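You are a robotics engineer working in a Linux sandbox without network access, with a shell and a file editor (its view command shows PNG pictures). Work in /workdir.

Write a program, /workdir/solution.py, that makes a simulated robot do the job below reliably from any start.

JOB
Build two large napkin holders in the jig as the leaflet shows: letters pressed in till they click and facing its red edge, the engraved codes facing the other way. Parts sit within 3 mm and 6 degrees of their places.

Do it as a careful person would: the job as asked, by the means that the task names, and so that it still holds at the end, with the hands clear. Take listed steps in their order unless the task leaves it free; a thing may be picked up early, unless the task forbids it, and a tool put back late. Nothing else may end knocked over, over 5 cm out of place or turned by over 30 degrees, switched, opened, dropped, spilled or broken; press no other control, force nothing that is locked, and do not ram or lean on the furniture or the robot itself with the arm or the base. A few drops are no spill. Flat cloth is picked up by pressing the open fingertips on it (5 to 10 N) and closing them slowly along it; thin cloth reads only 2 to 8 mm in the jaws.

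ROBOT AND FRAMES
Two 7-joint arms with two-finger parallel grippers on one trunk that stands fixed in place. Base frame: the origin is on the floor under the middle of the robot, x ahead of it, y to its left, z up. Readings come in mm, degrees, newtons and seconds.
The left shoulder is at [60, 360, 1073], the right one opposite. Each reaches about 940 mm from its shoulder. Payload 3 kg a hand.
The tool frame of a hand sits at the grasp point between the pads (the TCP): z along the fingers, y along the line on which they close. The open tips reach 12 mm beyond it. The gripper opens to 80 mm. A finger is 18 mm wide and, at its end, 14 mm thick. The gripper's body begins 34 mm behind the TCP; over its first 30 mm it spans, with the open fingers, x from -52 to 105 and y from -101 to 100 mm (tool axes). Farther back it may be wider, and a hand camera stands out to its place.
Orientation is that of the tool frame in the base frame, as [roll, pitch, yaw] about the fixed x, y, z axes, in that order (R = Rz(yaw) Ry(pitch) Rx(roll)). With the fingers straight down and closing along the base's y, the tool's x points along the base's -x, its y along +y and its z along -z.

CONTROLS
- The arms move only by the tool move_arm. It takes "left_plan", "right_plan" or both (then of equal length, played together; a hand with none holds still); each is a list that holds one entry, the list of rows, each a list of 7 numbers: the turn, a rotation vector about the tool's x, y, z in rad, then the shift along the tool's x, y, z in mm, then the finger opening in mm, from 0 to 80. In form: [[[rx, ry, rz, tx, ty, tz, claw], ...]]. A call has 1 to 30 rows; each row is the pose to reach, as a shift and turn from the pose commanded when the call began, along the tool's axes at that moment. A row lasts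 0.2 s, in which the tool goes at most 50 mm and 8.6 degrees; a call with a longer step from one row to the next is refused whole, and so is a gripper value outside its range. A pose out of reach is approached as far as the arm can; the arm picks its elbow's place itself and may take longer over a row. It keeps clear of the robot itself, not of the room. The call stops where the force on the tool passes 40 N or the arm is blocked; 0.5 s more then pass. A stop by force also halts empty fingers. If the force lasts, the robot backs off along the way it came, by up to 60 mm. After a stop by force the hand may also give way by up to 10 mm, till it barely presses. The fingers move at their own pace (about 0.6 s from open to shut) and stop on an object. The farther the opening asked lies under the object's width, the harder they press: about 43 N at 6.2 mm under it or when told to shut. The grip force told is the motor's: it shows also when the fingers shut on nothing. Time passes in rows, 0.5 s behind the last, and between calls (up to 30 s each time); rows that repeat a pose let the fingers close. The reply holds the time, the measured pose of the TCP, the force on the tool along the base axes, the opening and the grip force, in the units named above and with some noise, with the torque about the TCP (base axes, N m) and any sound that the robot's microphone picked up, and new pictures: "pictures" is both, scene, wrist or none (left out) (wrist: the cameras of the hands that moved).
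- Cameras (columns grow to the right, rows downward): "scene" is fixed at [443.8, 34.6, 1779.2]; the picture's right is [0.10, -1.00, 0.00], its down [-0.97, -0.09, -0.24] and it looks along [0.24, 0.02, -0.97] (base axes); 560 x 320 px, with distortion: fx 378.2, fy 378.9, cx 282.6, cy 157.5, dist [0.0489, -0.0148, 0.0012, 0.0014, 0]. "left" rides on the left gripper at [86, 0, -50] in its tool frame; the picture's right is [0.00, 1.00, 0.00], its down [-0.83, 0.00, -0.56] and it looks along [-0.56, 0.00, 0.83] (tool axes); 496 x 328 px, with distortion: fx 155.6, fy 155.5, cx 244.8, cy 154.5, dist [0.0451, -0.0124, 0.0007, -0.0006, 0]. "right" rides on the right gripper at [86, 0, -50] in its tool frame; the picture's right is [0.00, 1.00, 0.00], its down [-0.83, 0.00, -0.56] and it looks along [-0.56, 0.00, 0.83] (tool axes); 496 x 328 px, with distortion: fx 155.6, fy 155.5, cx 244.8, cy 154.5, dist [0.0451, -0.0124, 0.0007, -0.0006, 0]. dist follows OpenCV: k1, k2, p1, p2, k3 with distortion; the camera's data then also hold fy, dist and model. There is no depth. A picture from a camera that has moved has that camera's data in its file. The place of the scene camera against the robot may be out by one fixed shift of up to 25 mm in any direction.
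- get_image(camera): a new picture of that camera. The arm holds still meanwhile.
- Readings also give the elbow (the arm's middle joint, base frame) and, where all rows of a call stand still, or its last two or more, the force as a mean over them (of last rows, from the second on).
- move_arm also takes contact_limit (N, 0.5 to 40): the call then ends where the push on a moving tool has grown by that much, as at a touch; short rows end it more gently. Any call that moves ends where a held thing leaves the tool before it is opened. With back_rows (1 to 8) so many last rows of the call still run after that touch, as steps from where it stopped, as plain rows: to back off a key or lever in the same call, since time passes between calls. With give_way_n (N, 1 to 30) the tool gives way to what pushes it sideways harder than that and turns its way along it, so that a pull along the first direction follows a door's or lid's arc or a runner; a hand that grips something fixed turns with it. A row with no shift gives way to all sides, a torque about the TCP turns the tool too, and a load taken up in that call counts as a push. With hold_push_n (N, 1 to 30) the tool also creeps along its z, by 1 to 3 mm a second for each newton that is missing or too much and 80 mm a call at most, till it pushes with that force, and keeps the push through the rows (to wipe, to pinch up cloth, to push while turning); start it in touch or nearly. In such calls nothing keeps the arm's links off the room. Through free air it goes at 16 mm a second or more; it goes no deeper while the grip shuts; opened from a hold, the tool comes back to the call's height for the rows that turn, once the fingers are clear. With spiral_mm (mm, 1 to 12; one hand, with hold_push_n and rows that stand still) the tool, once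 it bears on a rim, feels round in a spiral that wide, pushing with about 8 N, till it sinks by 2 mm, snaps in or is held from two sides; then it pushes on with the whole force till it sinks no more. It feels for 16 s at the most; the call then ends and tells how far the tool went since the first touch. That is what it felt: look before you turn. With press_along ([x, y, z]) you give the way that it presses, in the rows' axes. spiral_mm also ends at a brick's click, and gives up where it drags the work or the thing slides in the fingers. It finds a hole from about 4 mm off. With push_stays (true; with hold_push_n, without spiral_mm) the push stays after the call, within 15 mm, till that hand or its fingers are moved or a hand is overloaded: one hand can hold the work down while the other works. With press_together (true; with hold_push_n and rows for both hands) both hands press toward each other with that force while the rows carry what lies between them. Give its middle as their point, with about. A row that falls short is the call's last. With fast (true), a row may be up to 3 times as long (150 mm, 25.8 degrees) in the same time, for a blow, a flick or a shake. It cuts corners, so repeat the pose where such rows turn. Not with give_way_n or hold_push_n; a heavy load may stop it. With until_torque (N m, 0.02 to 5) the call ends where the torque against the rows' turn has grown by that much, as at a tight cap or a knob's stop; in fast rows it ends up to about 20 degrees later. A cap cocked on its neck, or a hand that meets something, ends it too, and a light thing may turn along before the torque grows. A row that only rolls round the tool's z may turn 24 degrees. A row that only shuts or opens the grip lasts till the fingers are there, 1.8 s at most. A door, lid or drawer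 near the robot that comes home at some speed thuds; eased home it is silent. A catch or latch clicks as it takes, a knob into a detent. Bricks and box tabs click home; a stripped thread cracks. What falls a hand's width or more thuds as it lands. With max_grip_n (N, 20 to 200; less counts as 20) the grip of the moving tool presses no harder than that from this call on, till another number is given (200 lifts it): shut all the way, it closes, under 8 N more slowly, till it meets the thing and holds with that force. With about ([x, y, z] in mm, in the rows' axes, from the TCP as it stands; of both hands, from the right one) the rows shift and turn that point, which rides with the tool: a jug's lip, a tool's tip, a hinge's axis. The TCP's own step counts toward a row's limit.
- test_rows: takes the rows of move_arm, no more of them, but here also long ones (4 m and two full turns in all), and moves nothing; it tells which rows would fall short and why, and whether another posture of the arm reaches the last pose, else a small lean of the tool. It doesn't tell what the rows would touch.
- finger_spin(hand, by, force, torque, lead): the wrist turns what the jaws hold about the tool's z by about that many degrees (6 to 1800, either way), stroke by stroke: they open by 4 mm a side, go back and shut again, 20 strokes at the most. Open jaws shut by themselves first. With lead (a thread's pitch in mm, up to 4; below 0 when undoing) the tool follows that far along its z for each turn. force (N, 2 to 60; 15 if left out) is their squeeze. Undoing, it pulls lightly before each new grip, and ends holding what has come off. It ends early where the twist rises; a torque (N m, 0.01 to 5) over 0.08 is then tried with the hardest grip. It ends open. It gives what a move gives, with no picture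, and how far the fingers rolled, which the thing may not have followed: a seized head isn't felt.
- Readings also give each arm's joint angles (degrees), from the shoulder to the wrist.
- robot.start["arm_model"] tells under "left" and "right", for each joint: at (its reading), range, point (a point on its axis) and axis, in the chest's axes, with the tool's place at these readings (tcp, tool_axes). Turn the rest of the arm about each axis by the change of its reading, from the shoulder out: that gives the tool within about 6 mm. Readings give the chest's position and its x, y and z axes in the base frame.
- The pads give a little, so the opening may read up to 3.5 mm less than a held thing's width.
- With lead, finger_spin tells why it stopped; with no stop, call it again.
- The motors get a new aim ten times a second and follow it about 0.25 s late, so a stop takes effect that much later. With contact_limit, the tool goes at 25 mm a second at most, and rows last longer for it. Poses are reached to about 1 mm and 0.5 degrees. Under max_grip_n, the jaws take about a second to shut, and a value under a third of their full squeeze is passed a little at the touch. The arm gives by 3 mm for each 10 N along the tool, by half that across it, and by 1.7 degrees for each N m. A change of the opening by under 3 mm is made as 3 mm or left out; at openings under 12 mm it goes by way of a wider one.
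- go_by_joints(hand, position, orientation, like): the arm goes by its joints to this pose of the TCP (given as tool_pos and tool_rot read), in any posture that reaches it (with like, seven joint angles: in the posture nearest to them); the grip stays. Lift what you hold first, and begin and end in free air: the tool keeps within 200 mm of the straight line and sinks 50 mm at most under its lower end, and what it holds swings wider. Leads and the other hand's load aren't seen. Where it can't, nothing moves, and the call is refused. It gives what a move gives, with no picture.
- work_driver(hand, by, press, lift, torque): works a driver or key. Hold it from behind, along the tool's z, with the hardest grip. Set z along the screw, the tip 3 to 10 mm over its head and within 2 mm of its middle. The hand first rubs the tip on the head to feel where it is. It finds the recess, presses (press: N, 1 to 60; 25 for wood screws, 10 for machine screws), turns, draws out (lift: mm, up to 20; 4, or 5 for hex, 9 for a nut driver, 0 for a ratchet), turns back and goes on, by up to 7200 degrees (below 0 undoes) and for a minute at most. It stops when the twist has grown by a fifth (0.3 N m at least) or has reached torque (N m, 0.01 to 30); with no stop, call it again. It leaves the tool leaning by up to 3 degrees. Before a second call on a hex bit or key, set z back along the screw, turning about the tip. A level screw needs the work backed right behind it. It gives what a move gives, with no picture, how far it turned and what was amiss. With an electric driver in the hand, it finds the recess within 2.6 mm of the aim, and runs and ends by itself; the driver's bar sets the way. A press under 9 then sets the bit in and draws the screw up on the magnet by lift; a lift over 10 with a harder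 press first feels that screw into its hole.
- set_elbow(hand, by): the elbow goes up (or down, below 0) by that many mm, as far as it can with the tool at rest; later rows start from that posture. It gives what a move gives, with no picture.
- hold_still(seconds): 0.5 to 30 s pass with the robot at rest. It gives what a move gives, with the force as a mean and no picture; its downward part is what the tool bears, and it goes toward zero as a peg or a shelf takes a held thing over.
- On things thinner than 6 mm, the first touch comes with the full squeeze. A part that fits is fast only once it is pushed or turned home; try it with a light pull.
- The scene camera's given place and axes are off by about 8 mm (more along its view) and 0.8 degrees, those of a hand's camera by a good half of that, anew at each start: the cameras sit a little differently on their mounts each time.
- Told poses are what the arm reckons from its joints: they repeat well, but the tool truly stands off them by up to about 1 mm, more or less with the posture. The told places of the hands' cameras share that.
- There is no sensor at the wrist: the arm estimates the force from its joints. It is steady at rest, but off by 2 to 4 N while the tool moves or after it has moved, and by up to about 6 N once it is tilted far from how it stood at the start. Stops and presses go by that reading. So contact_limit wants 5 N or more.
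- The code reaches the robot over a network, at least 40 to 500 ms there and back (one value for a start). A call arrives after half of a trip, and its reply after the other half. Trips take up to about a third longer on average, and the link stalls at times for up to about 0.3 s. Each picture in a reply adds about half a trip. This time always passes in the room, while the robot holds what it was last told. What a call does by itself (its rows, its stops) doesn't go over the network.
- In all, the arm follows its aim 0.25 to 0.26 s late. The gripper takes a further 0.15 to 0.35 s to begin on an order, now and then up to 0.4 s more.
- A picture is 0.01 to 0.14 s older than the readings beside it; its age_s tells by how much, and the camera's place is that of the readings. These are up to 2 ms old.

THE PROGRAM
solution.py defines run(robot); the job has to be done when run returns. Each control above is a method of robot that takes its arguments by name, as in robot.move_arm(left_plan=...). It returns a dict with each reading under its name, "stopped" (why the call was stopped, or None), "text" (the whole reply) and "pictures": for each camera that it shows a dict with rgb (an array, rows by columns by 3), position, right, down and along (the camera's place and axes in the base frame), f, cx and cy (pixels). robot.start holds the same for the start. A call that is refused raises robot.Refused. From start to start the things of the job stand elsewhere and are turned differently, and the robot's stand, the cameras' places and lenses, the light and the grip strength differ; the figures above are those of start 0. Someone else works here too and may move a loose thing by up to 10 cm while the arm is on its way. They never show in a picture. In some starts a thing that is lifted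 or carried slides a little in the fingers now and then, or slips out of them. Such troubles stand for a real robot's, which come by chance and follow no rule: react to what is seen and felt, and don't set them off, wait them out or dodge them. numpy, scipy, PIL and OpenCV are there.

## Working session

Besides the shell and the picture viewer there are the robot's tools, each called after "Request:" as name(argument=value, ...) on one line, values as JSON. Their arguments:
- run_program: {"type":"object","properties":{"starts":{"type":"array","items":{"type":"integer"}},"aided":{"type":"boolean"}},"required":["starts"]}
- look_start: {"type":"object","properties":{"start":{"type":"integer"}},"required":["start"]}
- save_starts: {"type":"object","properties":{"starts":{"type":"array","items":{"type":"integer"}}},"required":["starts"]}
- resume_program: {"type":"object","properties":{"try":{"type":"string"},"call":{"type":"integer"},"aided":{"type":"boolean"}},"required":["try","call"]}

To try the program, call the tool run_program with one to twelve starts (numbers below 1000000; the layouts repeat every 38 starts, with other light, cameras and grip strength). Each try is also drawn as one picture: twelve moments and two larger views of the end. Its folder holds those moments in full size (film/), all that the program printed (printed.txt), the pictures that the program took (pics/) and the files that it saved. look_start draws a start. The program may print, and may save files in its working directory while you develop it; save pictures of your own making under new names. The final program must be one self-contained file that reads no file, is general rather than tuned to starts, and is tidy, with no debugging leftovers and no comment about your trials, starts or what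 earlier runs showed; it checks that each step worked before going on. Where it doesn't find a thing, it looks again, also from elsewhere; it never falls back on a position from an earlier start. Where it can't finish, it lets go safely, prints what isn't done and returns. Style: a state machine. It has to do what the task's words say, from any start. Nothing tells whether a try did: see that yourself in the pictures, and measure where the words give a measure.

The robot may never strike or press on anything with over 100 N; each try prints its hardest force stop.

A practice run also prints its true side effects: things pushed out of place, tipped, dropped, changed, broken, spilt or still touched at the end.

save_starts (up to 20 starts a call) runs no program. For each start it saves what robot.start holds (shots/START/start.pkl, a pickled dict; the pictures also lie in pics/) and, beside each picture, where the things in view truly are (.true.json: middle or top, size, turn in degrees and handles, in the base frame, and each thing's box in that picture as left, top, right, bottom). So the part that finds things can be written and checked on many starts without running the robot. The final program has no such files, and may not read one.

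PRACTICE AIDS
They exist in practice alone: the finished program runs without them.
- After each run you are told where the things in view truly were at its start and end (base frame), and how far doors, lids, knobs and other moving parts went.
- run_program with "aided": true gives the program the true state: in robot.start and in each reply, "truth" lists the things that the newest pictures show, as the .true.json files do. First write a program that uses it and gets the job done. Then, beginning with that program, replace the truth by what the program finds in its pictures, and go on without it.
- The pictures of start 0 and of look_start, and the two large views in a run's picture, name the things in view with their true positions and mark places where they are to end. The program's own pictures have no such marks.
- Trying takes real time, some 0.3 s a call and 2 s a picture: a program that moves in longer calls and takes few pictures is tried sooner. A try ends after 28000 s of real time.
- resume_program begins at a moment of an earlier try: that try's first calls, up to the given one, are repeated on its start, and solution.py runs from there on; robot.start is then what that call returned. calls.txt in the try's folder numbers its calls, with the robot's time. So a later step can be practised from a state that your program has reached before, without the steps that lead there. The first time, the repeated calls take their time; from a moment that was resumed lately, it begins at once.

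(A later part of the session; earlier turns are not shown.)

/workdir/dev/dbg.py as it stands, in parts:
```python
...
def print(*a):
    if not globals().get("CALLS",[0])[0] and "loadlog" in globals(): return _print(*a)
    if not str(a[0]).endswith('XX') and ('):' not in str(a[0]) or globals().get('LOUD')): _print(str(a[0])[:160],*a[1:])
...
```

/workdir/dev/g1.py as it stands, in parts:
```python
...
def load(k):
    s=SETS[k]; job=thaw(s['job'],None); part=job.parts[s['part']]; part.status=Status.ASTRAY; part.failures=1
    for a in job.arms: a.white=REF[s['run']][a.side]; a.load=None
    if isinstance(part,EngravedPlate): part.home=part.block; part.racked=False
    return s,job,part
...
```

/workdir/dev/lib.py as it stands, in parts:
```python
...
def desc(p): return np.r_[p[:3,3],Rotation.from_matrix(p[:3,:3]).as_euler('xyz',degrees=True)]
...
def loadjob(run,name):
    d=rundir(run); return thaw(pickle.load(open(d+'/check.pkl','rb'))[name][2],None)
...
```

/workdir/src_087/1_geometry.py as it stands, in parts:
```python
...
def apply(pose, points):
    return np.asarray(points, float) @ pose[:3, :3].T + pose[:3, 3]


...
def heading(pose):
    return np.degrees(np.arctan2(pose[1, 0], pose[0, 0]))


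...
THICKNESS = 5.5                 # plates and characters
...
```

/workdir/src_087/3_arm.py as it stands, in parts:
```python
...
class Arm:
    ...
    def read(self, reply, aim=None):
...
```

```bash
cd /workdir; cat src/6_chars.py; cat dev/sum1.py; cat dev/cap.py; cat dev/mk.sh
```

```text
# ---------------------------------------------------------------- the characters

@dataclass(frozen=True)
class Glyph:
    """`tray` is its place as (outward, v) in the jig's frame, `seat` its place on the plate and
    `holes` numbers its two holes, the upper one first. `pinch` is the grip for Arm.pinch and
    `width` its width.

    There is no room for a finger between two characters. So one that goes in `beside` the one
    before it is pinched just under its face, hung in its holes, with its top and its right side
    ahead by the angles `askew`, and then pressed home with a fingertip.

    One that lies too near the standing plate for the hand is first `moved` along its rails."""
    name: str
    shape: Shape
    tray: tuple
    seat: tuple
    holes: tuple
    pinch: tuple
    width: float
    askew: tuple
    beside: bool
    moved: tuple = ()

    @property
    def digit(self):
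        return self.pinch[3] < 0

    @property
    def pins(self):
        """Where the pins stand on the back."""
        return DRILLED.holes[list(self.holes)] - (*self.seat, THICKNESS)


GLYPHS = (
    Glyph('first 8', DIGIT_8, (105, -197.5), (-23.12, -20.84), (4, 5), (0, 8.8, 4.6, -28), 19.25, (0.5, 0), False),
    Glyph('5', DIGIT_5, (157, -197.5), (-0.73, -20.9), (6, 7), (-0.5, 12.6, 1.9, -24), 18.8, (1.5, 3.5), True),
    Glyph('last 8', DIGIT_8, (53, -197.5), (21.9, -20.84), (8, 9), (0, 7.7, 3.3, -28), 19.25, (1, 3), True),
    Glyph('K', LETTER_K, (141, -129.5), (-20.32, 24.74), (0, 1), (-3.95, -6.4, 4.5, 9), 26.7, (1, 0), False),
    Glyph('N', LETTER_N, (69, -129.5), (19.27, 24.47), (2, 3), (0, -2, 2.4, 7), 38.55, (1.5, 1.5), True, (8.2, -11.5)),
)
TRIES = (                       # offsets at which the pins are tried on the holes
    (0, 0.2), (0, -1.0), (0, 1.4), (0, -2.2), (0, 2.6), (0, -3.4), (1.2, 0.2), (-1.2, 0.2))
WIGGLE = (1, 1, 1, -1, -1, -1, 1, 1, -1, -1, 0)
LIGHT_GRIP = 20


class Character(Part):
    grip_force, tries_per_grip, give = LIGHT_GRIP, 1, 10

    def __init__(self, kit, glyph):
        self.glyph, self.plate = glyph, kit.front
        self.rails = kit.place(*glyph.tray, TRAY_TOP)
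        self.pin = shift(*glyph.pins[0] - (0, 0, PIN_LENGTH / 2))
        self.gripped = None
        super().__init__(kit, glyph.name, glyph.shape, self.rails @ shift(*glyph.moved), kit.front)
        self.body = np.vstack([self.body, glyph.pins - (0, 0, PIN_LENGTH)])
        if glyph.moved:
            self.pose, self.status = self.rails, Status.ASTRAY

    @property
    def seat(self):
        return self.plate.pose @ shift(*self.glyph.seat, THICKNESS)

    @property
    def due(self):
        before = self.kit.characters[GLYPHS.index(self.glyph) - 1]
        return super().due and (not self.glyph.beside or before.status in (Status.FITTED, Status.LEFT))

    def turning_place(self):
        return self.kit.place(100, -150, 62)

    def find(self):
        arm, shape = self.arm, self.shape
        self.plate.stand_by()
        pinch = arm.pinch(*self.glyph.pinch)
        camera = apply(pinch, arm.camera[:3, 3])
        arm.grip(0)
        place, views = self.home, []
        for spot in ((0, 32, 62), (0, 75, 62)) if self.glyph.digit else ((0, 0, 125), (0, 45, 115)):
            arm.travel(place @ shift(*(spot - camera)) @ pinch, 0 if views or arm.aim[2, 3] < 870 else 870)
            views.append(arm.look())
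            if len(views) == 1:
                guesses = [place] + [pose for _, pose in views[0].search(shape, place, 12, range(-24, 25, 6), 2.0)[:2]]
                place = max((Fit(shape, views, guess, FLAT) for guess in guesses), key=lambda fit: fit.share).pose
        self.accept(Fit(shape, views, place, LYING[:5] + (2,)), 0.6)
        if gap(self.home, self.pose)[0] > 7 or gap(self.home, self.pose)[1] > 10:
            self.status = Status.ASTRAY
            raise Failed('it does not lie on its rails')

    def take(self):
        """Feels the height of the face, and pinches the character from its rails."""
        arm, glyph = self.arm, self.glyph
        _, v, _, tilt = glyph.pinch
        pinch = arm.pinch(*glyph.pinch)
        place = arm.touch(levelled(self.pose), 0 if glyph.digit else v, tilt)
        arm.grip(glyph.width + (17 if self.shape is LETTER_K else 11))
        arm.move(raised(place, 8) @ pinch)
        arm.settle(place @ pinch, (0.35, 0.35, 0.2))
        arm.grip(glyph.width - 0.55)
        error = to_vector(pinch @ inv(arm.pose) @ place)
        note('grip', error)
        arm.seize(self, place, glyph.width)
        arm.held = self.gripped = inv(pinch) @ shift(0, *error[4:])
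        arm.move(raised(arm.aim, 30), step=15)

    def measure_hold(self, view):
        """Checks that the character is still near where it was gripped, and notes where it is."""
        arm = self.arm
        pose = arm.pose @ self.gripped
        if self.glyph.digit:
            pin = pose @ self.pin @ turn('x', -90)
            quality, seen = view.search(PIN, pin, 5, (0,), 5.0)[0]
            error = to_vector(inv(pose) @ seen @ inv(pin) @ pose)
            good, held = quality > 0.4 and np.abs(error).max() < 1.3, shift(error[3], 0, error[5])
        else:
            fit = Fit(self.shape, [view], pose, FLAT, 10)
            quality, error = fit.share, to_vector(inv(pose) @ fit.pose)
            slid = np.abs(error).max() > 1.3
            good, held = quality > (0.6 if slid else 0.3) and np.abs(error).max() < 6, from_vector(error * (0, 0, slid, 1, slid, 0))
        note('in hand', error[2:], quality, arm.opening)
        if not good:
            raise Failed('it has slid in the fingers')
        arm.held = self.gripped @ held

    def presented(self, w, u=0.0, v=0.0, roll=0.0, tuck=0.0):
        """The arm's pose with the held character's face that far from the plate at its upper pin."""
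        pitch, yaw = self.glyph.askew
        plate = self.plate.leaning(self.plate.pose, min(self.plate.lean(self.plate.pose), 1.0))
        place = placed(plate, apply(self.seat, (u, v, w - THICKNESS))) @ turn('z', roll)
        return place @ self.pin @ turn('xy', (tuck - pitch, yaw)) @ inv(self.pin) @ inv(self.arm.held)

    def install(self):
        """Takes the held character to the plate and presses it in till it clicks."""
        arm, plate = self.arm, self.plate
        arm.swing(self.turning_place(), up=True)
        arm.move(self.presented(70))
        plate.pose = plate.see(arm.look())
        arm.move(self.presented(50))
        plate.back()
        clicks = arm.clicks
        for u, v in TRIES:
            arm.move(self.presented(30), step=8)
            view = arm.look()
            self.measure_hold(view)
            plate.pose = plate.see(view, (-0.5, 1.5))
            arm.grip(0, LIGHT_GRIP if self.glyph.beside else 200)
            arm.settle(self.presented(12.5, u, v), 0.3)
            note('before', u, v, truths(arm)[-1:])
            rest = arm.force
            arm.lean(self.presented(8.5, u, v), 1)
            if not self.glyph.beside:
                self.push(lambda w: self.presented(w, u, v), 6.5, rest, 26)
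            elif self.hang(u, v, rest):
                self.press_home(rest)
                break
            if arm.clicks > clicks:
                arm.release(self.glyph.width + 9, Status.FITTED)
                break
            arm.move(self.presented(14, u, v), step=3)
        else:
            raise Failed('its pins did not find their holes')
        if arm.clicks == clicks:
            raise Failed('it did not click')
        self.pose, self.status = self.seat, Status.FITTED
        self.back_off()

    def hang(self, u, v, rest):
        """Pushes the held character lightly, and wiggles it where it sticks. True if it is then deep
        enough to stay in its holes. A digit is also tipped till its lower pin is as deep as the upper."""
        arm, digit, w, wiggled = self.arm, self.glyph.digit, 6.0, False
        for _ in range(4):
            arm.lean(self.presented(w, u, v), 1)
            force = (rest - arm.force)[0]
            plate = self.plate.see(arm.look(), (-2, 0), 0.5)
            depth = apply(inv(plate) @ arm.pose @ arm.held, (*self.pin[:2, 3], 0))[2]
            note('hang', w, 'force', force, 'kin', apply(inv(self.plate.pose) @ arm.pose @ arm.held, (*self.pin[:2, 3], 0))[2], 'depth', depth)
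            if depth < 7.2 or force > 4 and (wiggled or not 7.6 < depth < (8.5 if digit else 9.5)):
                break
            if force > 4:
                wiggled = arm.play([self.presented(w, u, v, way * (1.5 if digit else 0.8)) for way in WIGGLE])
            else:
                w -= min(depth - 6, 2.5)
        if digit and depth < 7.6:
            arm.play([self.presented(w - 0.5, u, v, way, min(k / 2, 3)) for k, way in enumerate(WIGGLE)])
            if globals().get('TUCKLOOK'): note('tuck', (rest - arm.force)[0], arm.look().idx)
        return depth < (7.6 if digit else 8.2)

    def press_home(self, rest):
        """Lets go of the hung character and at once presses on it with the right fingertip."""
        arm, digit = self.arm, self.glyph.digit
        opening, clicks = self.glyph.width + 4.5, arm.clicks
        tips = shift(2, 2.5 * digit, -THICKNESS) @ turn('y', 4) @ arm.pinch(-opening / 2 - 13, 0, 0, -33 if digit else 5)

        def pose_at(w, way=0):
            return self.seat @ shift(2.5 * way, way, w) @ tips

        back = self.drawn_back(12, (9 if digit else -9, 0, 12))
        arm.unload(Status.LOST)
        arm.play([arm.aim, *line(arm.aim, back, 3), back, *line(back, pose_at(12)), pose_at(12), pose_at(7), pose_at(5.5)], opening)
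        self.push(pose_at, 4, rest, 24)
        for way in (1, -1):
            if arm.clicks == clicks:
                arm.lean(pose_at(9), 3)
                arm.lean(pose_at(3.5), 2)
                arm.lean(pose_at(3.5, way), 1)
                self.push(lambda w: pose_at(w, way), 2, rest, 25)

    def push(self, pose_at, start, rest, limit):
        """Goes toward the plate step by step, till a click or that force, and back.
        Meanwhile the helper comes forward as far as the push bends it back, which keeps the plate upright."""
        arm, helper, clicks = self.arm, self.helper, self.arm.clicks
        backing, sag, ahead = helper.aim, helper.pose - helper.aim, self.kit.jig[:3, 1]
        trace = []  # note
        for w in np.arange(start, -14, -1.5):
            bent = np.clip((helper.pose - helper.aim - sag)[:3, 3] @ ahead, 0, 5)
            moved = arm.play_with(helper, [pose_at(w)] * 3, [shift(*-bent * ahead) @ backing] * 3)
            trace.append('%.0f' % (rest - arm.force)[0])  # note
            if not moved or arm.clicks > clicks or (rest - arm.force)[0] > limit:
                break
        note('push', *trace, 'w', w, 'click' * (arm.clicks > clicks), arm.stopped or '', 'bent %.1f' % bent)
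        if globals().get('PUSHLOOK'): note('pushed', [(t['centre'], t['yaw'], t['tilt']) for t in arm.look().truth if 'drilled' in t['name'] and abs(t['centre'][1] - self.plate.pose[1, 3]) < 30], self.plate.pose[:3, 3].round(1))
        arm.play_with(helper, spaced(arm.aim, pose_at(5.5), 5), spaced(helper.aim, backing, 5))

    def drawn_back(self, w, point=(0, 0, 0)):
        """The arm's pose, moved away from the plate till that point of the tool is at least that far from it."""
        plate, aim = self.plate.pose, self.arm.aim
        return shift(*plate[:3, 2] * max(w - apply(inv(plate) @ aim, point)[2], 0)) @ aim

    def back_off(self):
        """Takes both hands away from the plate and turns the arm's hand down again."""
        arm = self.arm
        if not arm.turned_up:
            return super().back_off()
        arm.move(self.drawn_back(28), step=3)
        arm.move(self.drawn_back(55))
        self.plate.free()
        arm.move(self.drawn_back(80))
        note('end', truths(arm))
        arm.swing(self.turning_place(), up=False)

    def signs(self, pose, views):
        """The pins are redder than the places that mirror them."""
        pins = np.array([pin + (u, v, -w) for pin in self.glyph.pins for u, v in oval(0, 0, 0.6, 0.6)[::3] for w in (1.5, 2.5, 3.5)])
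        total = 0.0
        for view in views:
            if self.shape is DIGIT_8 and view.facing(self.shape, pose) < 0.25:
                red, _, light = view.hues()
                here, mirror = view.sample(np.clip(red, 0, 0.3) * np.clip(light / 0.15 - 1, 0, 1), apply(pose, [pins, pins * (-1, 1, 1)]))
                total += (here.mean() - mirror.mean() - 0.025) / 4
        return total

    def sites(self):
        """A digit can be gripped across any way, a letter only along or across its strokes."""
        found = [(self.site(0, 0), THICKNESS, 8)]
        angles = dict.fromkeys(range(0, 180, 15) if self.glyph.digit else (75, 105), 8 if self.shape is DIGIT_8 else 14)
        for angle, cost in {**angles, 0: 6 if self.shape is LETTER_K else 2, 90: 0}.items():
            turned = apply(turn('z', -angle), self.shape.points)
            across = turned[np.abs(turned[:, 1]) < 9, 0]
            u, v, _ = apply(turn('z', angle), ((across.max() + across.min()) / 2, 0, 0))
            found.append((self.site(u, v, angle), np.ptp(across), cost))
        return found

    def remaining(self, poses):
        """A character can also be stood on its side."""
        slant, askew = np.degrees(np.arcsin(np.clip(np.abs(poses[:, 2, [2, 1]]), 0, 1))).T
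        return np.where((slant < 9) & (askew < 13), 53 + slant / 2 + askew / 3, super().remaining(poses))
import sys,glob,re
ALL=len(sys.argv)>2
for d in sorted(glob.glob(f'/workdir/runs/{sys.argv[1]}*')):
    print('##',d[-12:],end=' '); line=''; odd=False; last=''
    def flush():
        if odd or (ALL and '|' in line): print('\n  '+line[:400],end='')
    for l in open(d+'/notes.txt'):
        m=re.match(r'\[(\d+),(-?\d+)\] (.*)',l)
        if not m: continue
        t=m[3]
        if t.startswith('=='):
            n=t.split()[1]; last=t.split()[-1]
            if n.startswith('SEARCH') and line.startswith('S:'+n.split(':')[1].rstrip('+')+':'): line+=' /'
            elif not n.startswith(('TAKE','INSTALL','RESTOCK','RECOVER')): flush(); line=n.replace('FIND:','').replace('SEARCH','S').rstrip('+')+':'; odd=False
        elif t.startswith('before'): a=t.split(); odd|='|' in line; line+=' |%s(%.1f,%.1f)'%(m[2],float(a[1]),float(a[2]))
        elif t.startswith('hang'): a=t.split(); line+=' %.0fN %.1f'%(float(a[3]),float(a[7]))
        elif t.startswith('push'): line+=' P'+t.split(' w ')[0].split()[-1]+('c' if 'click' in t else '-'); odd|='click' not in t
        elif t.startswith('insert'): line+=' i'; odd|=line.endswith('i i i i')
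        elif t.startswith('down'): line+=' d'; odd|=line.endswith('d d d')
        elif t.startswith('MOVE FAILED'): pass
        elif t.startswith('INJECT'): line+=' INJ'
        elif t.startswith('FAILED'): line+=' <%s %s>'%(m[2],t.split()[1][:4]+' '+re.sub(r'^.*?(it |its |the (left|right) (arm|hand|wrist)|there )',r'\1',t).replace('it slipped out of the','slip')[:48]); odd=True
        elif t.strip().startswith('!'): line+=' !'+(re.search(r'at \d+ N',t)[0][3:] if 'its limit' in t else 'reach:'+re.search(r'\(row \d+: (.{0,25})',t)[1] if 'out of reach' in t else 'lost' if 'left the tool' in t else t.strip()[2:40].replace('move_arm heard: ','')); odd=True
        elif t.startswith(('refused','off')): line+=' '+t[:3]; odd=True
        elif t.startswith('examine'): line+=' X'+t.split()[-2][1:]
        elif t.startswith('lead'): line+=' l'
        elif t.startswith('unreached'): line+=' u'
        elif t.startswith('nudge'): line+=' NUDGE'; odd=True
        elif t.startswith('move'):
            a=t.split(); p=[float(x) for x in re.findall(r'\[([^\]]*)\]',t)[2].split()]; odd|=float(a[4])>6
            line+=' M%s%s%.0f'%(m[2],a[1][0],float(a[4]))+('E' if a[-1]=='True' else '(%.0f,%.0f,%.0f)'%tuple(p[:3]))
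        elif t.startswith('laid'): line+=' L%.1f'%float(t.split()[1])
    flush(); print('\n  end',last,'s',open(d+'/printed.txt').read().strip().split('\n')[-1][:150])
def cap(job,state):
    if job.robot.t>4600: raise Stop
HOOK['check']=cap
PUSHLOOK=False; TUCKLOOK=False
import warnings; warnings.filterwarnings('ignore')
#!/bin/bash
# mk.sh [files] : solution.py from src + debug + files
cd /workdir; cat src/[1-9]_*.py dev/dbg.py "$@" > solution.py; python3 -m py_compile solution.py && echo ok
```

```bash
cd /workdir; grep -n "FAILED\|stop" runs/087_start49/notes.txt | cut -c1-250 | head -20; grep -n -i "force\b.*stopp\|stopped" runs/087_start49/calls.txt | cut -c1-250 | head; ls runs/087_start49
```

```text
186:[620,88]   ! move_arm stopped in row 3 (left hand): the held thing left the tool; the commanded pose is now the measured one
187:[620,88] MOVE FAILED target [741.86  25.55 828.75  12.9  -81.66 167.11] at [743.4  25.7 827.2  14.1 -81.7 165.8] q [  39.    56.1   -6.    95.8 -142.    72.4  -10.9]
188:[620,88] FAILED INSTALL left K it slipped out of the left hand
195:[632,88]   ! move_arm heard: thud | stopped in row 4 (left hand): the held thing left the tool; the commanded pose is now the measured one
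196:[632,88] MOVE FAILED target [ 560.    220.   1010.    180.      0.     -0.18] at [ 600.   130.5  989.4 -179.9   -0.3   -0.1] q [  20.7   11.6    2.5  116.2   -0.9   52.1 -156.4]
197:[632,88] FAILED RECOVER left K the left arm was stopped (stopped in row 4 (left hand): the held thing left the tool; the commanded pose is now the measured one)
257:[860,110]   ! move_arm stopped in row 3 (left hand): the held thing left the tool; the commanded pose is now the measured one
258:[860,110] MOVE FAILED target [655.77   5.67 810.34 180.     0.    -0.18] at [655.3   5.3 810.8 179.6  -0.2  -0.4] q [  29.3   44.5    1.7   92.3   -1.4   42.9 -148.9]
259:[860,110] FAILED INSTALL left N it slipped out of the left hand
435:[1340,160] FAILED TAKE left engraved plate it slipped out of the left hand
437:[1341,160]   ! move_arm stopped in row 1 (left hand): the held thing left the tool; the commanded pose is now the measured one
438:[1341,160] MOVE FAILED target [ 560.    220.   1010.    180.     35.     89.82] at [670.  206.9 962.7 179.7  35.   89.5] q [   9.3   20.5   -3.   110.3   45.8   54.7 -113. ]
439:[1341,160] FAILED RECOVER left engraved plate the left arm was stopped (stopped in row 1 (left hand): the held thing left the tool; the commanded pose is now the measured one)
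449:[1404,169]   ! move_arm stopped in row 3 (right hand): the force on the tool passed its limit at 44 N (the readings are from after the stop); the commanded pose is now the measured one
450:[1404,169] MOVE FAILED target [ 687.73  115.91  769.21 -180.      0.   -164.15] at [ 688.9  118.5  774.6  178.8    0.1 -163.6] q [37.9 70.9 -1.8 48.8  3.3 59.8 19.3]
451:[1404,169] FAILED RESTOCK left engraved plate the right arm was stopped (stopped in row 3 (right hand): the force on the tool passed its limit at 44 N (the readings are from after the stop); the commanded pose is now the measured one)
460:[1446,172]   ! move_arm stopped in row 1 (right hand): the force on the tool passed its limit at 40 N (the readings are from after the stop); the commanded pose is now the measured one
462:[1447,172] FAILED RESTOCK left engraved plate the right hand did not get hold of it
491:[1577,183]   ! move_arm stopped in row 3 (right hand): the held thing left the tool; the commanded pose is now the measured one
492:[1577,183] MOVE FAILED target [ 594.21   51.97  895.4  -180.     -8.      0.91] at [593.8  52.3 891.6 180.   -8.    0.8] q [  40.    31.3   -1.8  103.7   -6.3   38.9 -137.5]
calls.txt
check.pkl
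film
film.png
log.pkl
notes.txt
pics
printed.txt
solution.py
```

```bash
cd /workdir; sed -n 428,500p runs/087_start49/notes.txt | cut -c1-230
```

```text
[1323,158] foot [-0.01  0.04 -0.43 -1.36 -0.57 -0.17] [-0.17  0.24 -0.35 -0.8  -0.79  0.55] 1.00
[1328,160] find left engraved plate [-0.53 -0.15 -0.29  0.14  0.08  0.27] 0.68 0
[1328,160] == TAKE:left_engraved_plate 2418
[1332,160] joints left [ 50.  38. -34.  84. -13.  76. 115.] 7.2
[1335,160] seize left engraved plate 5.30 5.50
[1339,160] joints left [ 39.  24. -28. 106.  14.  54.   5.] 3.5
[1340,160]   ! go_by_joints heard: thud
[1340,160] FAILED TAKE left engraved plate it slipped out of the left hand
[1340,160] == RECOVER:left_engraved_plate 2447
[1341,160]   ! move_arm stopped in row 1 (left hand): the held thing left the tool; the commanded pose is now the measured one
[1341,160] MOVE FAILED target [ 560.    220.   1010.    180.     35.     89.82] at [670.  206.9 962.7 179.7  35.   89.5] q [   9.3   20.5   -3.   110.3   45.8   54.7 -113. ]
[1341,160] FAILED RECOVER left engraved plate the left arm was stopped (stopped in row 1 (left hand): the held thing left the tool; the commanded pose is now the measured one)
[1341,160] == RECOVER:left_engraved_plate+ 2448
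[1343,160] joints left [  14.   -1.    2.  129.   -0.   52. -119.] 1.9
[1344,160] == SEARCH:left_engraved_plate 2453
[1349,162] rack [-10.66 -33.18   8.26   2.12   2.21  11.41] 0.37
[1373,166] lead [-244. -169.   -2.] 1.29
[1391,169] examine left engraved plate [-80.59 -49.95 -78.85 -90.16 -16.03 179.51] 1.00 3
[1391,169] == RESTOCK:left_engraved_plate 2506
[1394,169] joints left [  -2.   -1.   17.  129.    0.   52. -120.] 1.8
[1396,169] move right 27.00 2.12 12.12 [ -0.  -0. 164.] [-0. -0. -0.] [ 162.  -16.  129.  180.    0. -180.] True
[1404,169]   ! move_arm stopped in row 3 (right hand): the force on the tool passed its limit at 44 N (the readings are from after the stop); the commanded pose is now the measured one
[1404,169] MOVE FAILED target [ 687.73  115.91  769.21 -180.      0.   -164.15] at [ 688.9  118.5  774.6  178.8    0.1 -163.6] q [37.9 70.9 -1.8 48.8  3.3 59.8 19.3]
[1404,169] FAILED RESTOCK left engraved plate the right arm was stopped (stopped in row 3 (right hand): the force on the tool passed its limit at 44 N (the readings are from after the stop); the commanded pose is now the measured 
[1404,169] == RECOVER:left_engraved_plate++ 2541
[1408,169] joints right [  24.   -1.   -8.  129.    0.   52. -119.] 3.7
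[1411,169] joints left [   1.   -1.   15.  129.    0.   52. -120.] 1.4
[1412,169] == SEARCH:left_engraved_plate+ 2558
[1429,172] examine left engraved plate [ 550.19 -207.81   40.04   -0.2     0.63  164.2 ] 0.98 3
[1429,172] == RESTOCK:left_engraved_plate+ 2578
[1432,172] joints left [  -3.   -1.   19.  129.    0.   52. -120.] 1.9
[1434,172] move right 27.00 2.18 12.18 [  2.  -8. 164.] [-0.  0. -0.] [ 162.  -16.  136.  172.    0. -180.] True
[1446,172]   ! move_arm stopped in row 1 (right hand): the force on the tool passed its limit at 40 N (the readings are from after the stop); the commanded pose is now the measured one
[1446,172] seize left engraved plate 7.50 27.00
[1447,172] FAILED RESTOCK left engraved plate the right hand did not get hold of it
[1447,172] == RECOVER:left_engraved_plate+++ 2629
[1451,172] joints right [  28.   -1.  -12.  129.   -0.   51. -119.] 3.6
[1454,172] joints left [  -1.   -1.   16.  129.    0.   52. -120.] 1.4
[1455,172] == SEARCH:left_engraved_plate++ 2647
[1472,175] examine left engraved plate [ 564.19 -203.96   39.83   -0.21    0.44  165.29] 0.96 3
[1472,175] == RESTOCK:left_engraved_plate++ 2666
[1475,175] joints left [  -4.   -1.   20.  129.    0.   52. -120.] 1.9
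[1477,175] nudge left [  0.  -0. 110.] [-24.  -8.   0.] -0.72
[1483,175] touch -0.22 [-1.9  0.6  5.5]
[1487,175] == SEARCH:left_engraved_plate+++ 2701
[1490,175] joints left [   0.   -1.   16.  129.    0.   52. -120.] 2.5
[1493,175] joints right [  28.   -1.  -12.  129.   -0.   52. -119.] 1.2
[1511,178] examine left engraved plate [ 558.65 -222.81   40.16   -0.19    0.55  165.75] 0.95 3
[1511,178] == RESTOCK:left_engraved_plate+++ 2734
[1514,178] joints left [  -3.   -1.   18.  129.    0.   51. -119.] 1.9
[1516,178] move left 27.00 -2.29 30.30 [-2.  8. 14.] [  0.   0. 180.] [-105. -151.    6. -172.    0. -180.] False
[1526,178] seize left engraved plate 26.30 27.00
[1533,179] in hand [-0.09  0.81  1.19  0.17  0.38 -0.46] 0.71
[1536,179] laid -0.35 [ 0.  -1.6  0.9]
[1538,179] == SEARCH:left_engraved_plate++++ 2804
[1541,179] joints left [  37.   -0.  -22.  129.   -0.   52. -119.] 4.2
[1544,179] joints right [  28.   -1.  -12.  129.   -0.   52. -119.] 1.2
[1562,182] examine left engraved plate [ 420.98 -172.46   39.36   -0.04    0.     -0.88] 0.95 3
[1562,182] == RESTOCK:left_engraved_plate++++ 2843
[1565,182] joints left [  29.   -1.  -13.  129.    0.   52. -119.] 1.9
[1567,182] move right 27.00 -2.52 7.48 [ 0. -8. -1.] [-0. -0. -0.] [ 162.  -17.  121. -172.    0. -180.] True
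[1574,182] seize left engraved plate 26.50 27.00
[1576,183] in hand [-0.47 -0.29  1.35  1.69 -1.9  -0.69] 0.86
[1577,183]   ! move_arm stopped in row 3 (right hand): the held thing left the tool; the commanded pose is now the measured one
[1577,183] MOVE FAILED target [ 594.21   51.97  895.4  -180.     -8.      0.91] at [593.8  52.3 891.6 180.   -8.    0.8] q [  40.    31.3   -1.8  103.7   -6.3   38.9 -137.5]
[1577,183] FAILED RESTOCK left engraved plate it slipped out of the right hand
[1577,183] == RECOVER:left_engraved_plate++++ 2875
[1581,183] joints right [  22.   -1.   -6.  129.   -0.   52. -119.] 1.8
[1584,183] joints left [  29.   -1.  -13.  129.    0.   52. -119.] 1.9
[1585,183] == FIND:right_engraved_plate 2891
[1587,184] foot [ 0.   -0.    0.43  0.54  0.17  0.04] [-0.1  -0.09  0.54  0.1   0.3   0.48] 1.00
[1592,186] find right engraved plate [ 0.29 -0.33  1.06  0.14 -0.2  -0.3 ] 0.64 0
[1592,186] == TAKE:right_engraved_plate 2902
```

```bash
cd /workdir; cat dev/dbg.py | head -150; cat dev/rs.py; cat dev/ed.py
```

```text
# ---- debug
import pickle, base64, io, time
np.set_printoptions(precision=2,suppress=True,linewidth=200)
_print=print
def print(*a):
    if not globals().get("CALLS",[0])[0] and "loadlog" in globals(): return _print(*a)
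    if not str(a[0]).endswith('XX') and ('):' not in str(a[0]) or globals().get('LOUD')): _print(str(a[0])[:160],*a[1:])
def desc(p): return np.r_[p[:3,3],Rotation.from_matrix(p[:3,:3]).as_euler('xyz',degrees=True)]
def extra(text):
    return ' | '.join(l for l in text.split('\n') if l.strip() and not any(l.startswith(k) for k in ('stops so far','time_s','left_','right_','chest','left joints','right joints')))
LOG=[]; CHECK={}; CALLS=[0]; OUT=[]; HOOK={}
def note(*a): OUT.append(f'[{CALLS[0]},{len(LOG)-1}] '+' '.join('%.2f'%x if isinstance(x,float) else str(x) for x in a))
class Counting:
    def __init__(s,r): s.r=r; s.start=r.start; s.Refused=r.Refused; s.t=r.start['time_s']; s.dt=0
    def __getattr__(s,n):
        def call(**k):
            reply=getattr(s.r,n)(**k); CALLS[0]+=1; s.last=reply
            if 'time_s' in reply and n!='get_image': s.dt=reply['time_s']-s.t; s.t=reply['time_s']; s.gf={h:reply[h+'_gripper_force'] for h in ('left','right')}
            t=extra(reply.get('text',''))
            if n not in('get_image','test_rows') and t and 'changed by as much' not in t and t!='heard: snap': note('  !',n,t[:200])
            return reply
        return call
_look=Arm.look
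def look(self):
    v=_look(self); reply=self.robot.last
    LOG.append(dict(side=self.side,cam=dict(reply['pictures'][self.side]),pose=self.pose,w=self.opening,mount=self.mount,white=self.white,told=v.told,truth=reply.get('truth'),call=CALLS[0],q=self.joints))
    v.idx=len(LOG)-1; v.truth=reply.get('truth') or []
    return v
Arm.look=look
def truths(a,names=('digit','letter')):
    if not globals().get('TRUTHS'): return []
    return [(t['name'][-5:],t['centre'],t['yaw'],t['tilt']) for t in a.look().truth if any(n in t['name'] for n in names) and t['centre'][2]>765]
_move=Arm.move
def move(self,*t,**k):
    try: return _move(self,*t,**k)
    except Failed:
        note('MOVE FAILED target',desc(t[-1]),'at',desc(self.pose),'q',self.joints); raise
Arm.move=move
def freeze(job):
    """The job's state as plain data, with references to its objects, shapes and enums by name."""
    objs=[job,*job.arms,*job.kits,*job.parts]; G={id(v):k for k,v in globals().items() if isinstance(v,Shape)}
    def enc(v):
        for i,o in enumerate(objs):
            if v is o: return ('@obj',i)
        if id(v) in G: return ('@glob',G[id(v)])
        if isinstance(v,Enum): return ('@enum',v.name)
        if isinstance(v,Glyph): return ('@glyph',GLYPHS.index(v))
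        if isinstance(v,(list,tuple)): return [enc(x) for x in v]
        return v
    return [(type(o).__name__,{k:enc(v) for k,v in vars(o).items() if k not in('robot','rescue','pictures','reply')}) for o in objs]
def thaw(data,robot):
    objs=[object.__new__(globals()[n]) for n,_ in data]
    def dec(v):
        if isinstance(v,list): return [dec(x) for x in v]
        if isinstance(v,tuple): return {'@obj':lambda i:objs[i],'@glob':lambda k:globals()[k],'@enum':lambda k:Status.__members__.get(k) or State[k],'@glyph':lambda i:GLYPHS[i]}[v[0]](v[1])
        return v
    for o,(n,d) in zip(objs,data):
        vars(o).update({k:dec(v) for k,v in d.items()})
        if n in('Job','Arm'): o.robot=robot
    for o in objs:
        if isinstance(o,Part) and not hasattr(o,'body'):
            o.moves=0; o.body=np.vstack([o.shape.points,o.shape.points-(0,0,o.shape.thickness)]+([o.glyph.pins-(0,0,PIN_LENGTH)] if isinstance(o,Character) else []))
            if isinstance(o,Plate): o.block=o.kit.other.place(315,22.5,51.3)
            if isinstance(o,DrilledPlate): o.home=o.block
    for o in objs:
        if isinstance(o,EngravedPlate) and not hasattr(o,'racked'): o.racked=abs(o.home[2,2])<0.5
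    return objs[0]
class Stop(Exception): pass
def checkpoint(job,state):
    name=state.name+(':'+job.part.name.replace(' ','_') if job.part and state.name not in('CHOOSE','INSPECT','FINISH') else '')
    if state.name!='CHOOSE':
        while name in CHECK: name+='+'
        CHECK[name]=(CALLS[0],state.name,freeze(job))
        note('==',name,'%.0f'%job.robot.t)
        if name==globals().get('TO'): raise Stop
        if 'check' in HOOK: HOOK['check'](job,state)
def main(robot):
    if 'STATE' in globals():
        CALLS[0],state,data=pickle.loads(base64.b64decode(STATE)); job=thaw(data,robot)
        job.run(State[state])
    else: Job(robot).run()
def run(robot):
    try: main(Counting(robot))
    except Stop: print('stopped')
    finally:
        pickle.dump(LOG,open('log.pkl','wb')); pickle.dump(CHECK,open('check.pkl','wb')); open('notes.txt','w').write('\n'.join(OUT)+'\n')
import sys,glob,pickle,base64,numpy as np
d=sorted(glob.glob(f'/workdir/runs/{sys.argv[1]}*'))[0]; C=pickle.load(open(d+'/check.pkl','rb'))[sys.argv[2]]
for n,o in C[2]:
    if n=='Arm' and 'model' not in o:
        s=pickle.load(open(f"/workdir/shots/{int(d.split('start')[-1])%38}/start.pkl",'rb')); o['model']=s['arm_model'][o['side']]; o['chest']=np.eye(4); o['chest'][:3,3]=s['chest position']
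open('/workdir/dev/s.py','w').write(f'STATE={base64.b64encode(pickle.dumps(C))!r}\nFROM={sys.argv[2]!r}\nTO={(sys.argv[3:] or [None])[0]!r}\n'); print(d.split('/')[-1],C[0])
def sub(f,a,b):
    f='/workdir/src/'+[x for x in __import__('os').listdir('/workdir/src') if x.startswith(str(f))][0] if isinstance(f,int) else f
    s=open(f).read(); assert s.count(a)==1,(f,a[:60],s.count(a)); open(f,'w').write(s.replace(a,b))
def between(f,a,z,b):
    """replace from a up to (not including) z"""
    f='/workdir/src/'+[x for x in __import__('os').listdir('/workdir/src') if x.startswith(str(f))][0]
    s=open(f).read(); assert s.count(a)==1,(f,a[:60],s.count(a)); i=s.index(a); j=s.index(z,i+len(a)) if z else len(s); open(f,'w').write(s[:i]+b+s[j:])
```

```bash
cd /workdir; cat > dev/t1.py <<'E'
import sys,pickle,numpy as np
from PIL import Image
d=sys.argv[1]; L=pickle.load(open(f'/workdir/runs/{d}/log.pkl','rb'))
idx=[int(x) for x in sys.argv[2:]]
ims=[]
for i in idx:
    e=L[i]; ims.append(e['cam']['rgb'])
    print(i,e['side'],[(t['name'][-22:],t['centre'],t.get('yaw'),t.get('tilt')) for t in (e['truth'] or []) if 'engraved' in t['name']])
W=2; rows=[np.hstack((ims+[ims[0]*0]*W)[k:k+W]) for k in range(0,len(ims),W)]
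Image.fromarray(np.vstack(rows)).resize((int(496*W*1.5),int(328*len(rows)*1.5)),Image.LANCZOS).save('/workdir/v/a.png')
E
python3 dev/t1.py 087_start49 167 169 172 175
```

```text
167 left [('large engraved plate', [619.0, 140.0, 757.0], 106.0, 1), ('large engraved plate', [695.0, -410.0, 804.0], -90.0, 90)]
169 left [('large engraved plate', [619.0, 140.0, 757.0], 106.0, 1), ('large engraved plate', [695.0, -410.0, 804.0], -90.0, 90)]
172 left [('large engraved plate', [619.0, 140.0, 757.0], 106.0, 1), ('large engraved plate', [695.0, -410.0, 804.0], -90.0, 90)]
175 left [('large engraved plate', [623.0, 154.0, 757.0], 105.0, 1), ('large engraved plate', [695.0, -410.0, 804.0], -90.0, 90)]
```

View /workdir/v/a.png

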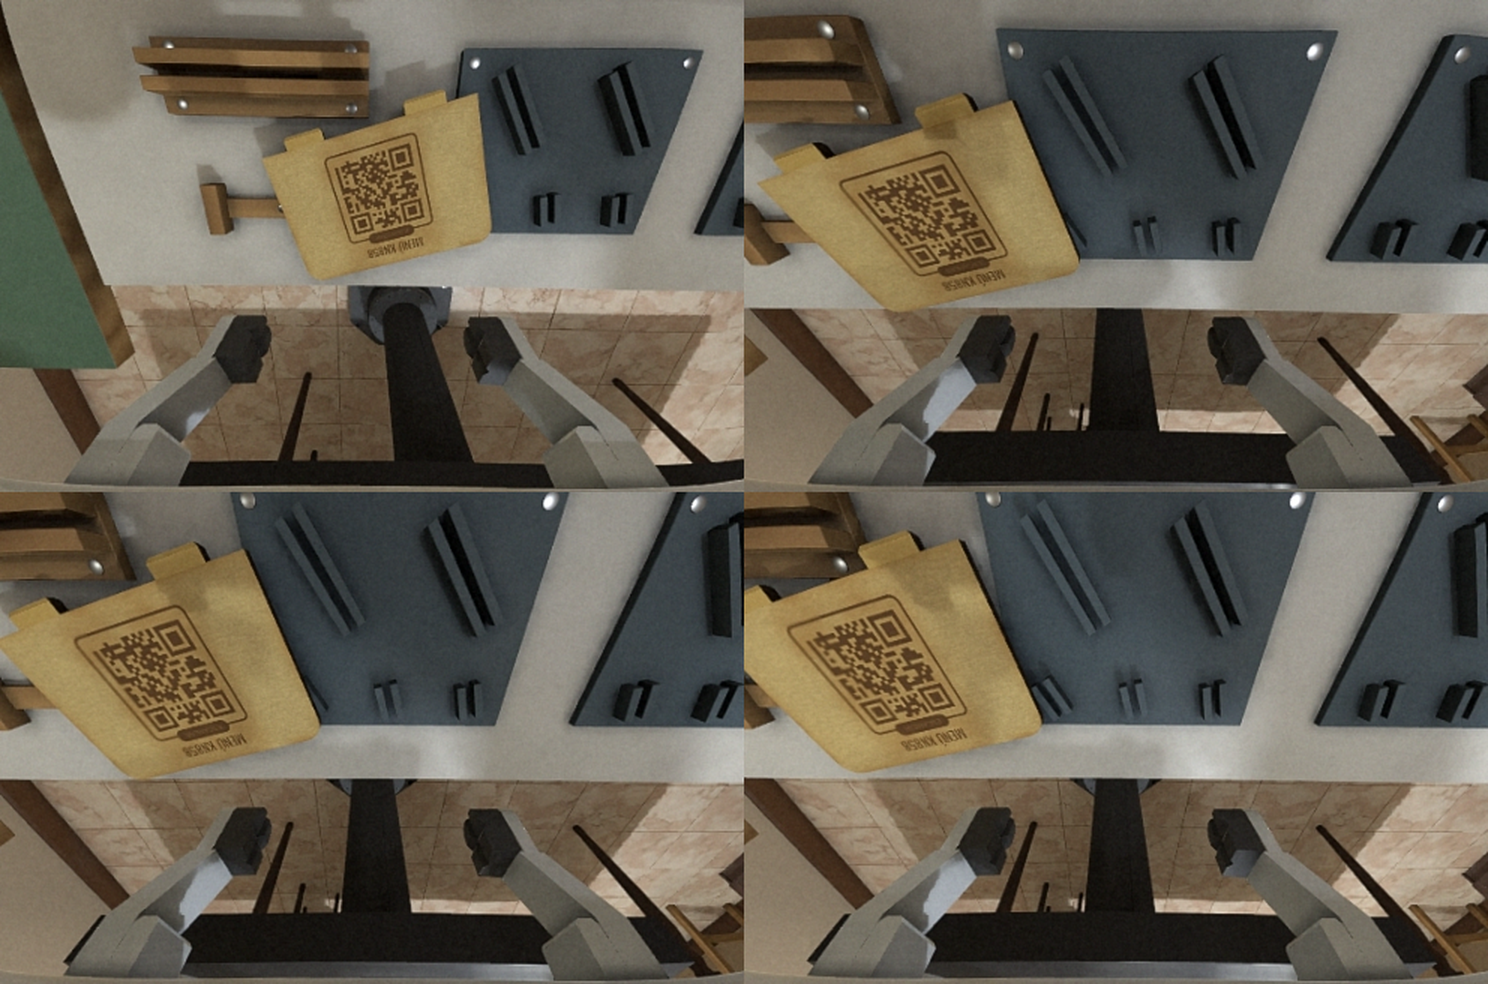

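```bash
cd /workdir; sed -n 1,186p src/1_geometry.py | grep -n "^[A-Z_, ]* = " | cut -c1-200; cat dev/lib.py | head -60
```

```text
48:UP = np.array([0.0, 0.0, 1.0])
97:THICKNESS = 5.5                 # plates and characters
98:PIN_LENGTH = 4.5
99:FOOT_THICKNESS, FOOT_WIDTH = 9.0, 58.0
100:SLOT_U, SLOT_V, TAB_WIDTH = 42.0, 22.3, 27.0
101:PLATE_TOP, SHOULDER, TAB_END = 55.9, -47.4, -55.9
102:POCKET_U, FENCE_HEIGHT = 95.0, 5.0
160:PLATE_OUTLINE = mirrored([(63, PLATE_TOP), (69, 54.3), (73.4, 49.9), (75, 43.9), (75, SHOULDER),
162:DRILLED = Shape([PLATE_OUTLINE], 3.0, holes=[
165:ENGRAVED = Shape([PLATE_OUTLINE], 3.0)
166:SHADED = Shape([PLATE_OUTLINE], 3.0, channel='tint')        # an upright plate before a bright background
167:FOOT = Shape([box(0, 0, 150, FOOT_WIDTH)] + [
169:FENCES = Shape([fence for a in (-1, 1) for b in (-1, 1) for fence in (
171:RED_EDGE = Shape([box(0, 0, 378, 11.6)], 4.0, margin=8.0, channel='red')
172:PIN = Shape([mirrored([(0.5, 2.25), (1.4, 0.6), (1.4, -2.25)])], 0.6, margin=1.5)
173:LETTER_K = Shape([[(-17.3, 26.2), (-4.9, 26.2), (-4.9, 7.2), (4.1, 26.2), (17.0, 26.2), (5.4, 2.6),
176:LETTER_N = Shape([[(-19.3, 26.2), (-3.8, 26.2), (5.3, -1.5), (5.3, 26.2), (19.3, 26.2), (19.3, -26.2),
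import glob,pickle,json,sys
from PIL import Image, ImageDraw
exec(''.join(open(f).read() for f in sorted(glob.glob('/workdir/src/[1-9]_*.py'))+['/workdir/dev/dbg.py']))
np.set_printoptions(precision=2,suppress=True,linewidth=170)
def overlay(view,items,s=3,box_=None,gain=1.3):
    im=Image.fromarray(np.clip(view.rgb*255*gain*(0.75+.25*view.free[...,None]),0,255).astype(np.uint8)); im=im.resize((im.width*s,im.height*s),Image.BICUBIC); d=ImageDraw.Draw(im); allp=[]
    for shape,pose in items:
        for p in view.project(apply(pose,np.vstack([shape.points,shape.holes]))):
            x,y=(p+.5)*s; d.ellipse([x-1,y-1,x+.5,y+.5],fill=(0,255,255))
            if p[0]>-500: allp.append((x,y))
    if box_ is True and allp:
        a=np.array(allp); lo=np.maximum(a.min(0)-20*s,0); hi=np.minimum(a.max(0)+20*s,im.size); im=im.crop((*lo.astype(int),*hi.astype(int)))
    return np.array(im)
def show(rows,f='/workdir/v/a.png'):
    R=[]
    for r in rows:
        H=max(i.shape[0] for i in r); R.append(np.hstack([np.pad(i,((0,H-i.shape[0]),(0,2),(0,0))) for i in r]))
    W=max(i.shape[1] for i in R); Image.fromarray(np.vstack([np.pad(i,((0,2),(0,W-i.shape[1]),(0,0))) for i in R])).save(f)
def desc(p): return np.r_[p[:3,3],Rotation.from_matrix(p[:3,:3]).as_euler('xyz',degrees=True)]
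def loadlog(run):
    d=rundir(run); return pickle.load(open(d+'/log.pkl','rb'))
def mkview(l,mount=None,white=None): return View(l['cam'],l.get('told',camera_pose(l['cam'])),l['mount'] if mount is None else mount,l.get('white',np.ones(3,np.float32)) if white is None else white,l['pose'],l['w'])
def flat(view,plane,half,s,gain=1.4,step=10,pts=None):
    im,_=view.flatten(view.rgb,plane,half,s); im=Image.fromarray(np.clip(im*255*gain,0,255).astype(np.uint8)); d=ImageDraw.Draw(im); cx,cy=im.width//2,im.height//2
    if step:
        for u in range(-int(half[0])//step*step,int(half[0])+1,step):
            for v in range(-int(half[1])//step*step,int(half[1])+1,step):
                r=1.5 if u==0 or v==0 else .6; d.ellipse([cx+u*s-r,cy-v*s-r,cx+u*s+r,cy-v*s+r],fill=(0,255,255))
            if u%(2*step)==0: d.text((cx+u*s,2),str(u),fill=(255,255,0))
        for v in range(-int(half[1])//step*step,int(half[1])+1,step):
            if v%(2*step)==0: d.text((2,cy-v*s),str(v),fill=(255,255,0))
    if pts is not None:
        for p in pts: d.ellipse([cx+p[0]*s-.8,cy-p[1]*s-.8,cx+p[0]*s+.8,cy-p[1]*s+.8],fill=(255,0,255))
    return np.array(im)
def loadjob(run,name):
    d=rundir(run); return thaw(pickle.load(open(d+'/check.pkl','rb'))[name][2],None)
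def rundir(run):
    import os
    return f'/workdir/runs/{run}' if os.path.isdir(f'/workdir/runs/{run}') else sorted(glob.glob(f'/workdir/runs/{run}*'))[0]
```

```bash
cd /workdir; cat dev/k3.py | head -50; cat dev/b2.py
```

```text
exec(open('/workdir/dev/lib.py').read())
import time
Arm.reaches=lambda self,*t: True
def D(job,p): return '%s y%.0f t%.0f'%(apply(inv(job.kits[0].jig),p[:3,3]).round(0),heading(inv(job.kits[0].jig)@p),angle_between(p[:3,2],UP))
for a in sys.argv[1:]:
    run,name=a.split('/'); job=loadjob(run,name); part=job.part; part.failures=part.moves=0
    print('##',a,D(job,part.pose))
    for step in range(5):
        t=time.time(); r=Restock(part,job.kits,job.others()); G=r.grasps(part.pose); m=r.choose(G)
        if not m:
            d=r.drags(); print('  grasps',len(G),'drags',len(d),d and (round(d[0][0]),d[0][1].side,d[0][3],d[0][4].round()),'%.0fs'%(time.time()-t))
            if not d: break
            part.pose=shift(*d[0][4])@part.pose; part.pose=raised(part.pose,-max(r.relief.over(apply(part.pose,part.body)).min(),0)); part.moves+=1; continue
        print('  %s w%.0f g%.0f c%.0f'%(m.grasp.arm.side,m.grasp.width,m.grasp.cost,m.cost),m.grasp.arm.attitude(m.grasp.tool)[[0,1,3]].round(),D(job,m.target),'ENTRY'*m.entry,[round(c) for _,c in r.outlooks],'%.0fs'%(time.time()-t))
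        p=m.target
        if m.entry or min(gap(p,h)[0]+gap(p,h)[1] for h in part.homes())<3: break
        if abs(p[2,2])>0.16:
            f=aligned(p,2,UP if p[2,2]>0 else -UP); pv=part.body[apply(p,part.body)[:,2].argmin()]; p=shift(*apply(p,pv)-apply(f,pv))@f; p=raised(p,-r.relief.over(apply(p,part.body)).min())
        part.pose=p; part.moves+=1
exec(open('/workdir/dev/lib.py').read())
import warnings,time; warnings.filterwarnings('ignore')
from multiprocessing import Pool
cv2.setNumThreads(1)
C=pickle.load(open('/workdir/dev/cases2.pkl','rb'))
def setup(c):
    job=thaw(c['state'],None); S=Search(job.part,job.kits,job.others()); V=[mkview(l).balanced() for l in c['views']]
    for v in V: v.screens=S.others; v.relief=S.relief
    return job,S,V
def one(k):
    global RANDOM; RANDOM=np.random.default_rng(0)
    c=C[k]; job,S,V=setup(c); t=c['truth']; t0=time.time()
    fit,cert=S.identify(V,c["point"])
    if not fit: return k,None,None,None,0,time.time()-t0,None
    e=np.linalg.norm(apply(fit.pose,(0,0,-THICKNESS/2))-t['centre']); tilt=np.degrees(np.arccos(np.clip(fit.pose[2,2],-1,1)))
    return k,e,tilt-t["tilt"],cert,len(fit.marks),time.time()-t0,fit.pose
if __name__=='__main__':
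    ks=[int(a) for a in sys.argv[2].split(',')] if len(sys.argv)>2 else range(len(C))
    with Pool(2) as p: R=p.map(one,ks,1)
    pickle.dump(R,open(f'/workdir/dev/b2_{sys.argv[1]}.pkl','wb')); ok=0
    for k,e,dt,share,n,t,_ in R:
        good=e is not None and e<3.5 and abs(dt)<12; ok+=good
        if not good or share<0.58: print(k,C[k]['run'],C[k]['chk'][7:],C[k]['truth']['tilt'],'none' if e is None else '%s e%.1f dt%.0f s%.2f n%d'%('ok ' if good else 'BAD',e,dt,share,n))
    print(ok,'of',len(R),'time %.1f'%np.mean([r[5] for r in R]),'share %.2f'%np.mean([r[3] or 0 for r in R]))
```

```bash
cd /workdir; cat > dev/t2.py <<'E'
exec(open('/workdir/dev/lib.py').read())
for n in ('RESTOCK:left_engraved_plate','RESTOCK:left_engraved_plate+','RESTOCK:left_engraved_plate+++','RESTOCK:left_engraved_plate++++'):
    job=loadjob('087_start49',n); p=job.part
    print(apply(p.pose,(0,0,-THICKNESS/2)),desc(p.pose)[3:], heading(p.pose))
E
python3 dev/t2.py
```

```text
[619.6  140.23 757.14] [179.71  -0.47 -74.15] -74.15024790525992
[619.55 140.16 757.02] [179.8   -0.63 -74.17] -74.16914934358597
[604.55 148.62 756.91] [179.81  -0.55 -75.72] -75.72191158008215
[654.97  10.94 757.71] [179.96  -0.    90.91] 90.9132022164361
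```

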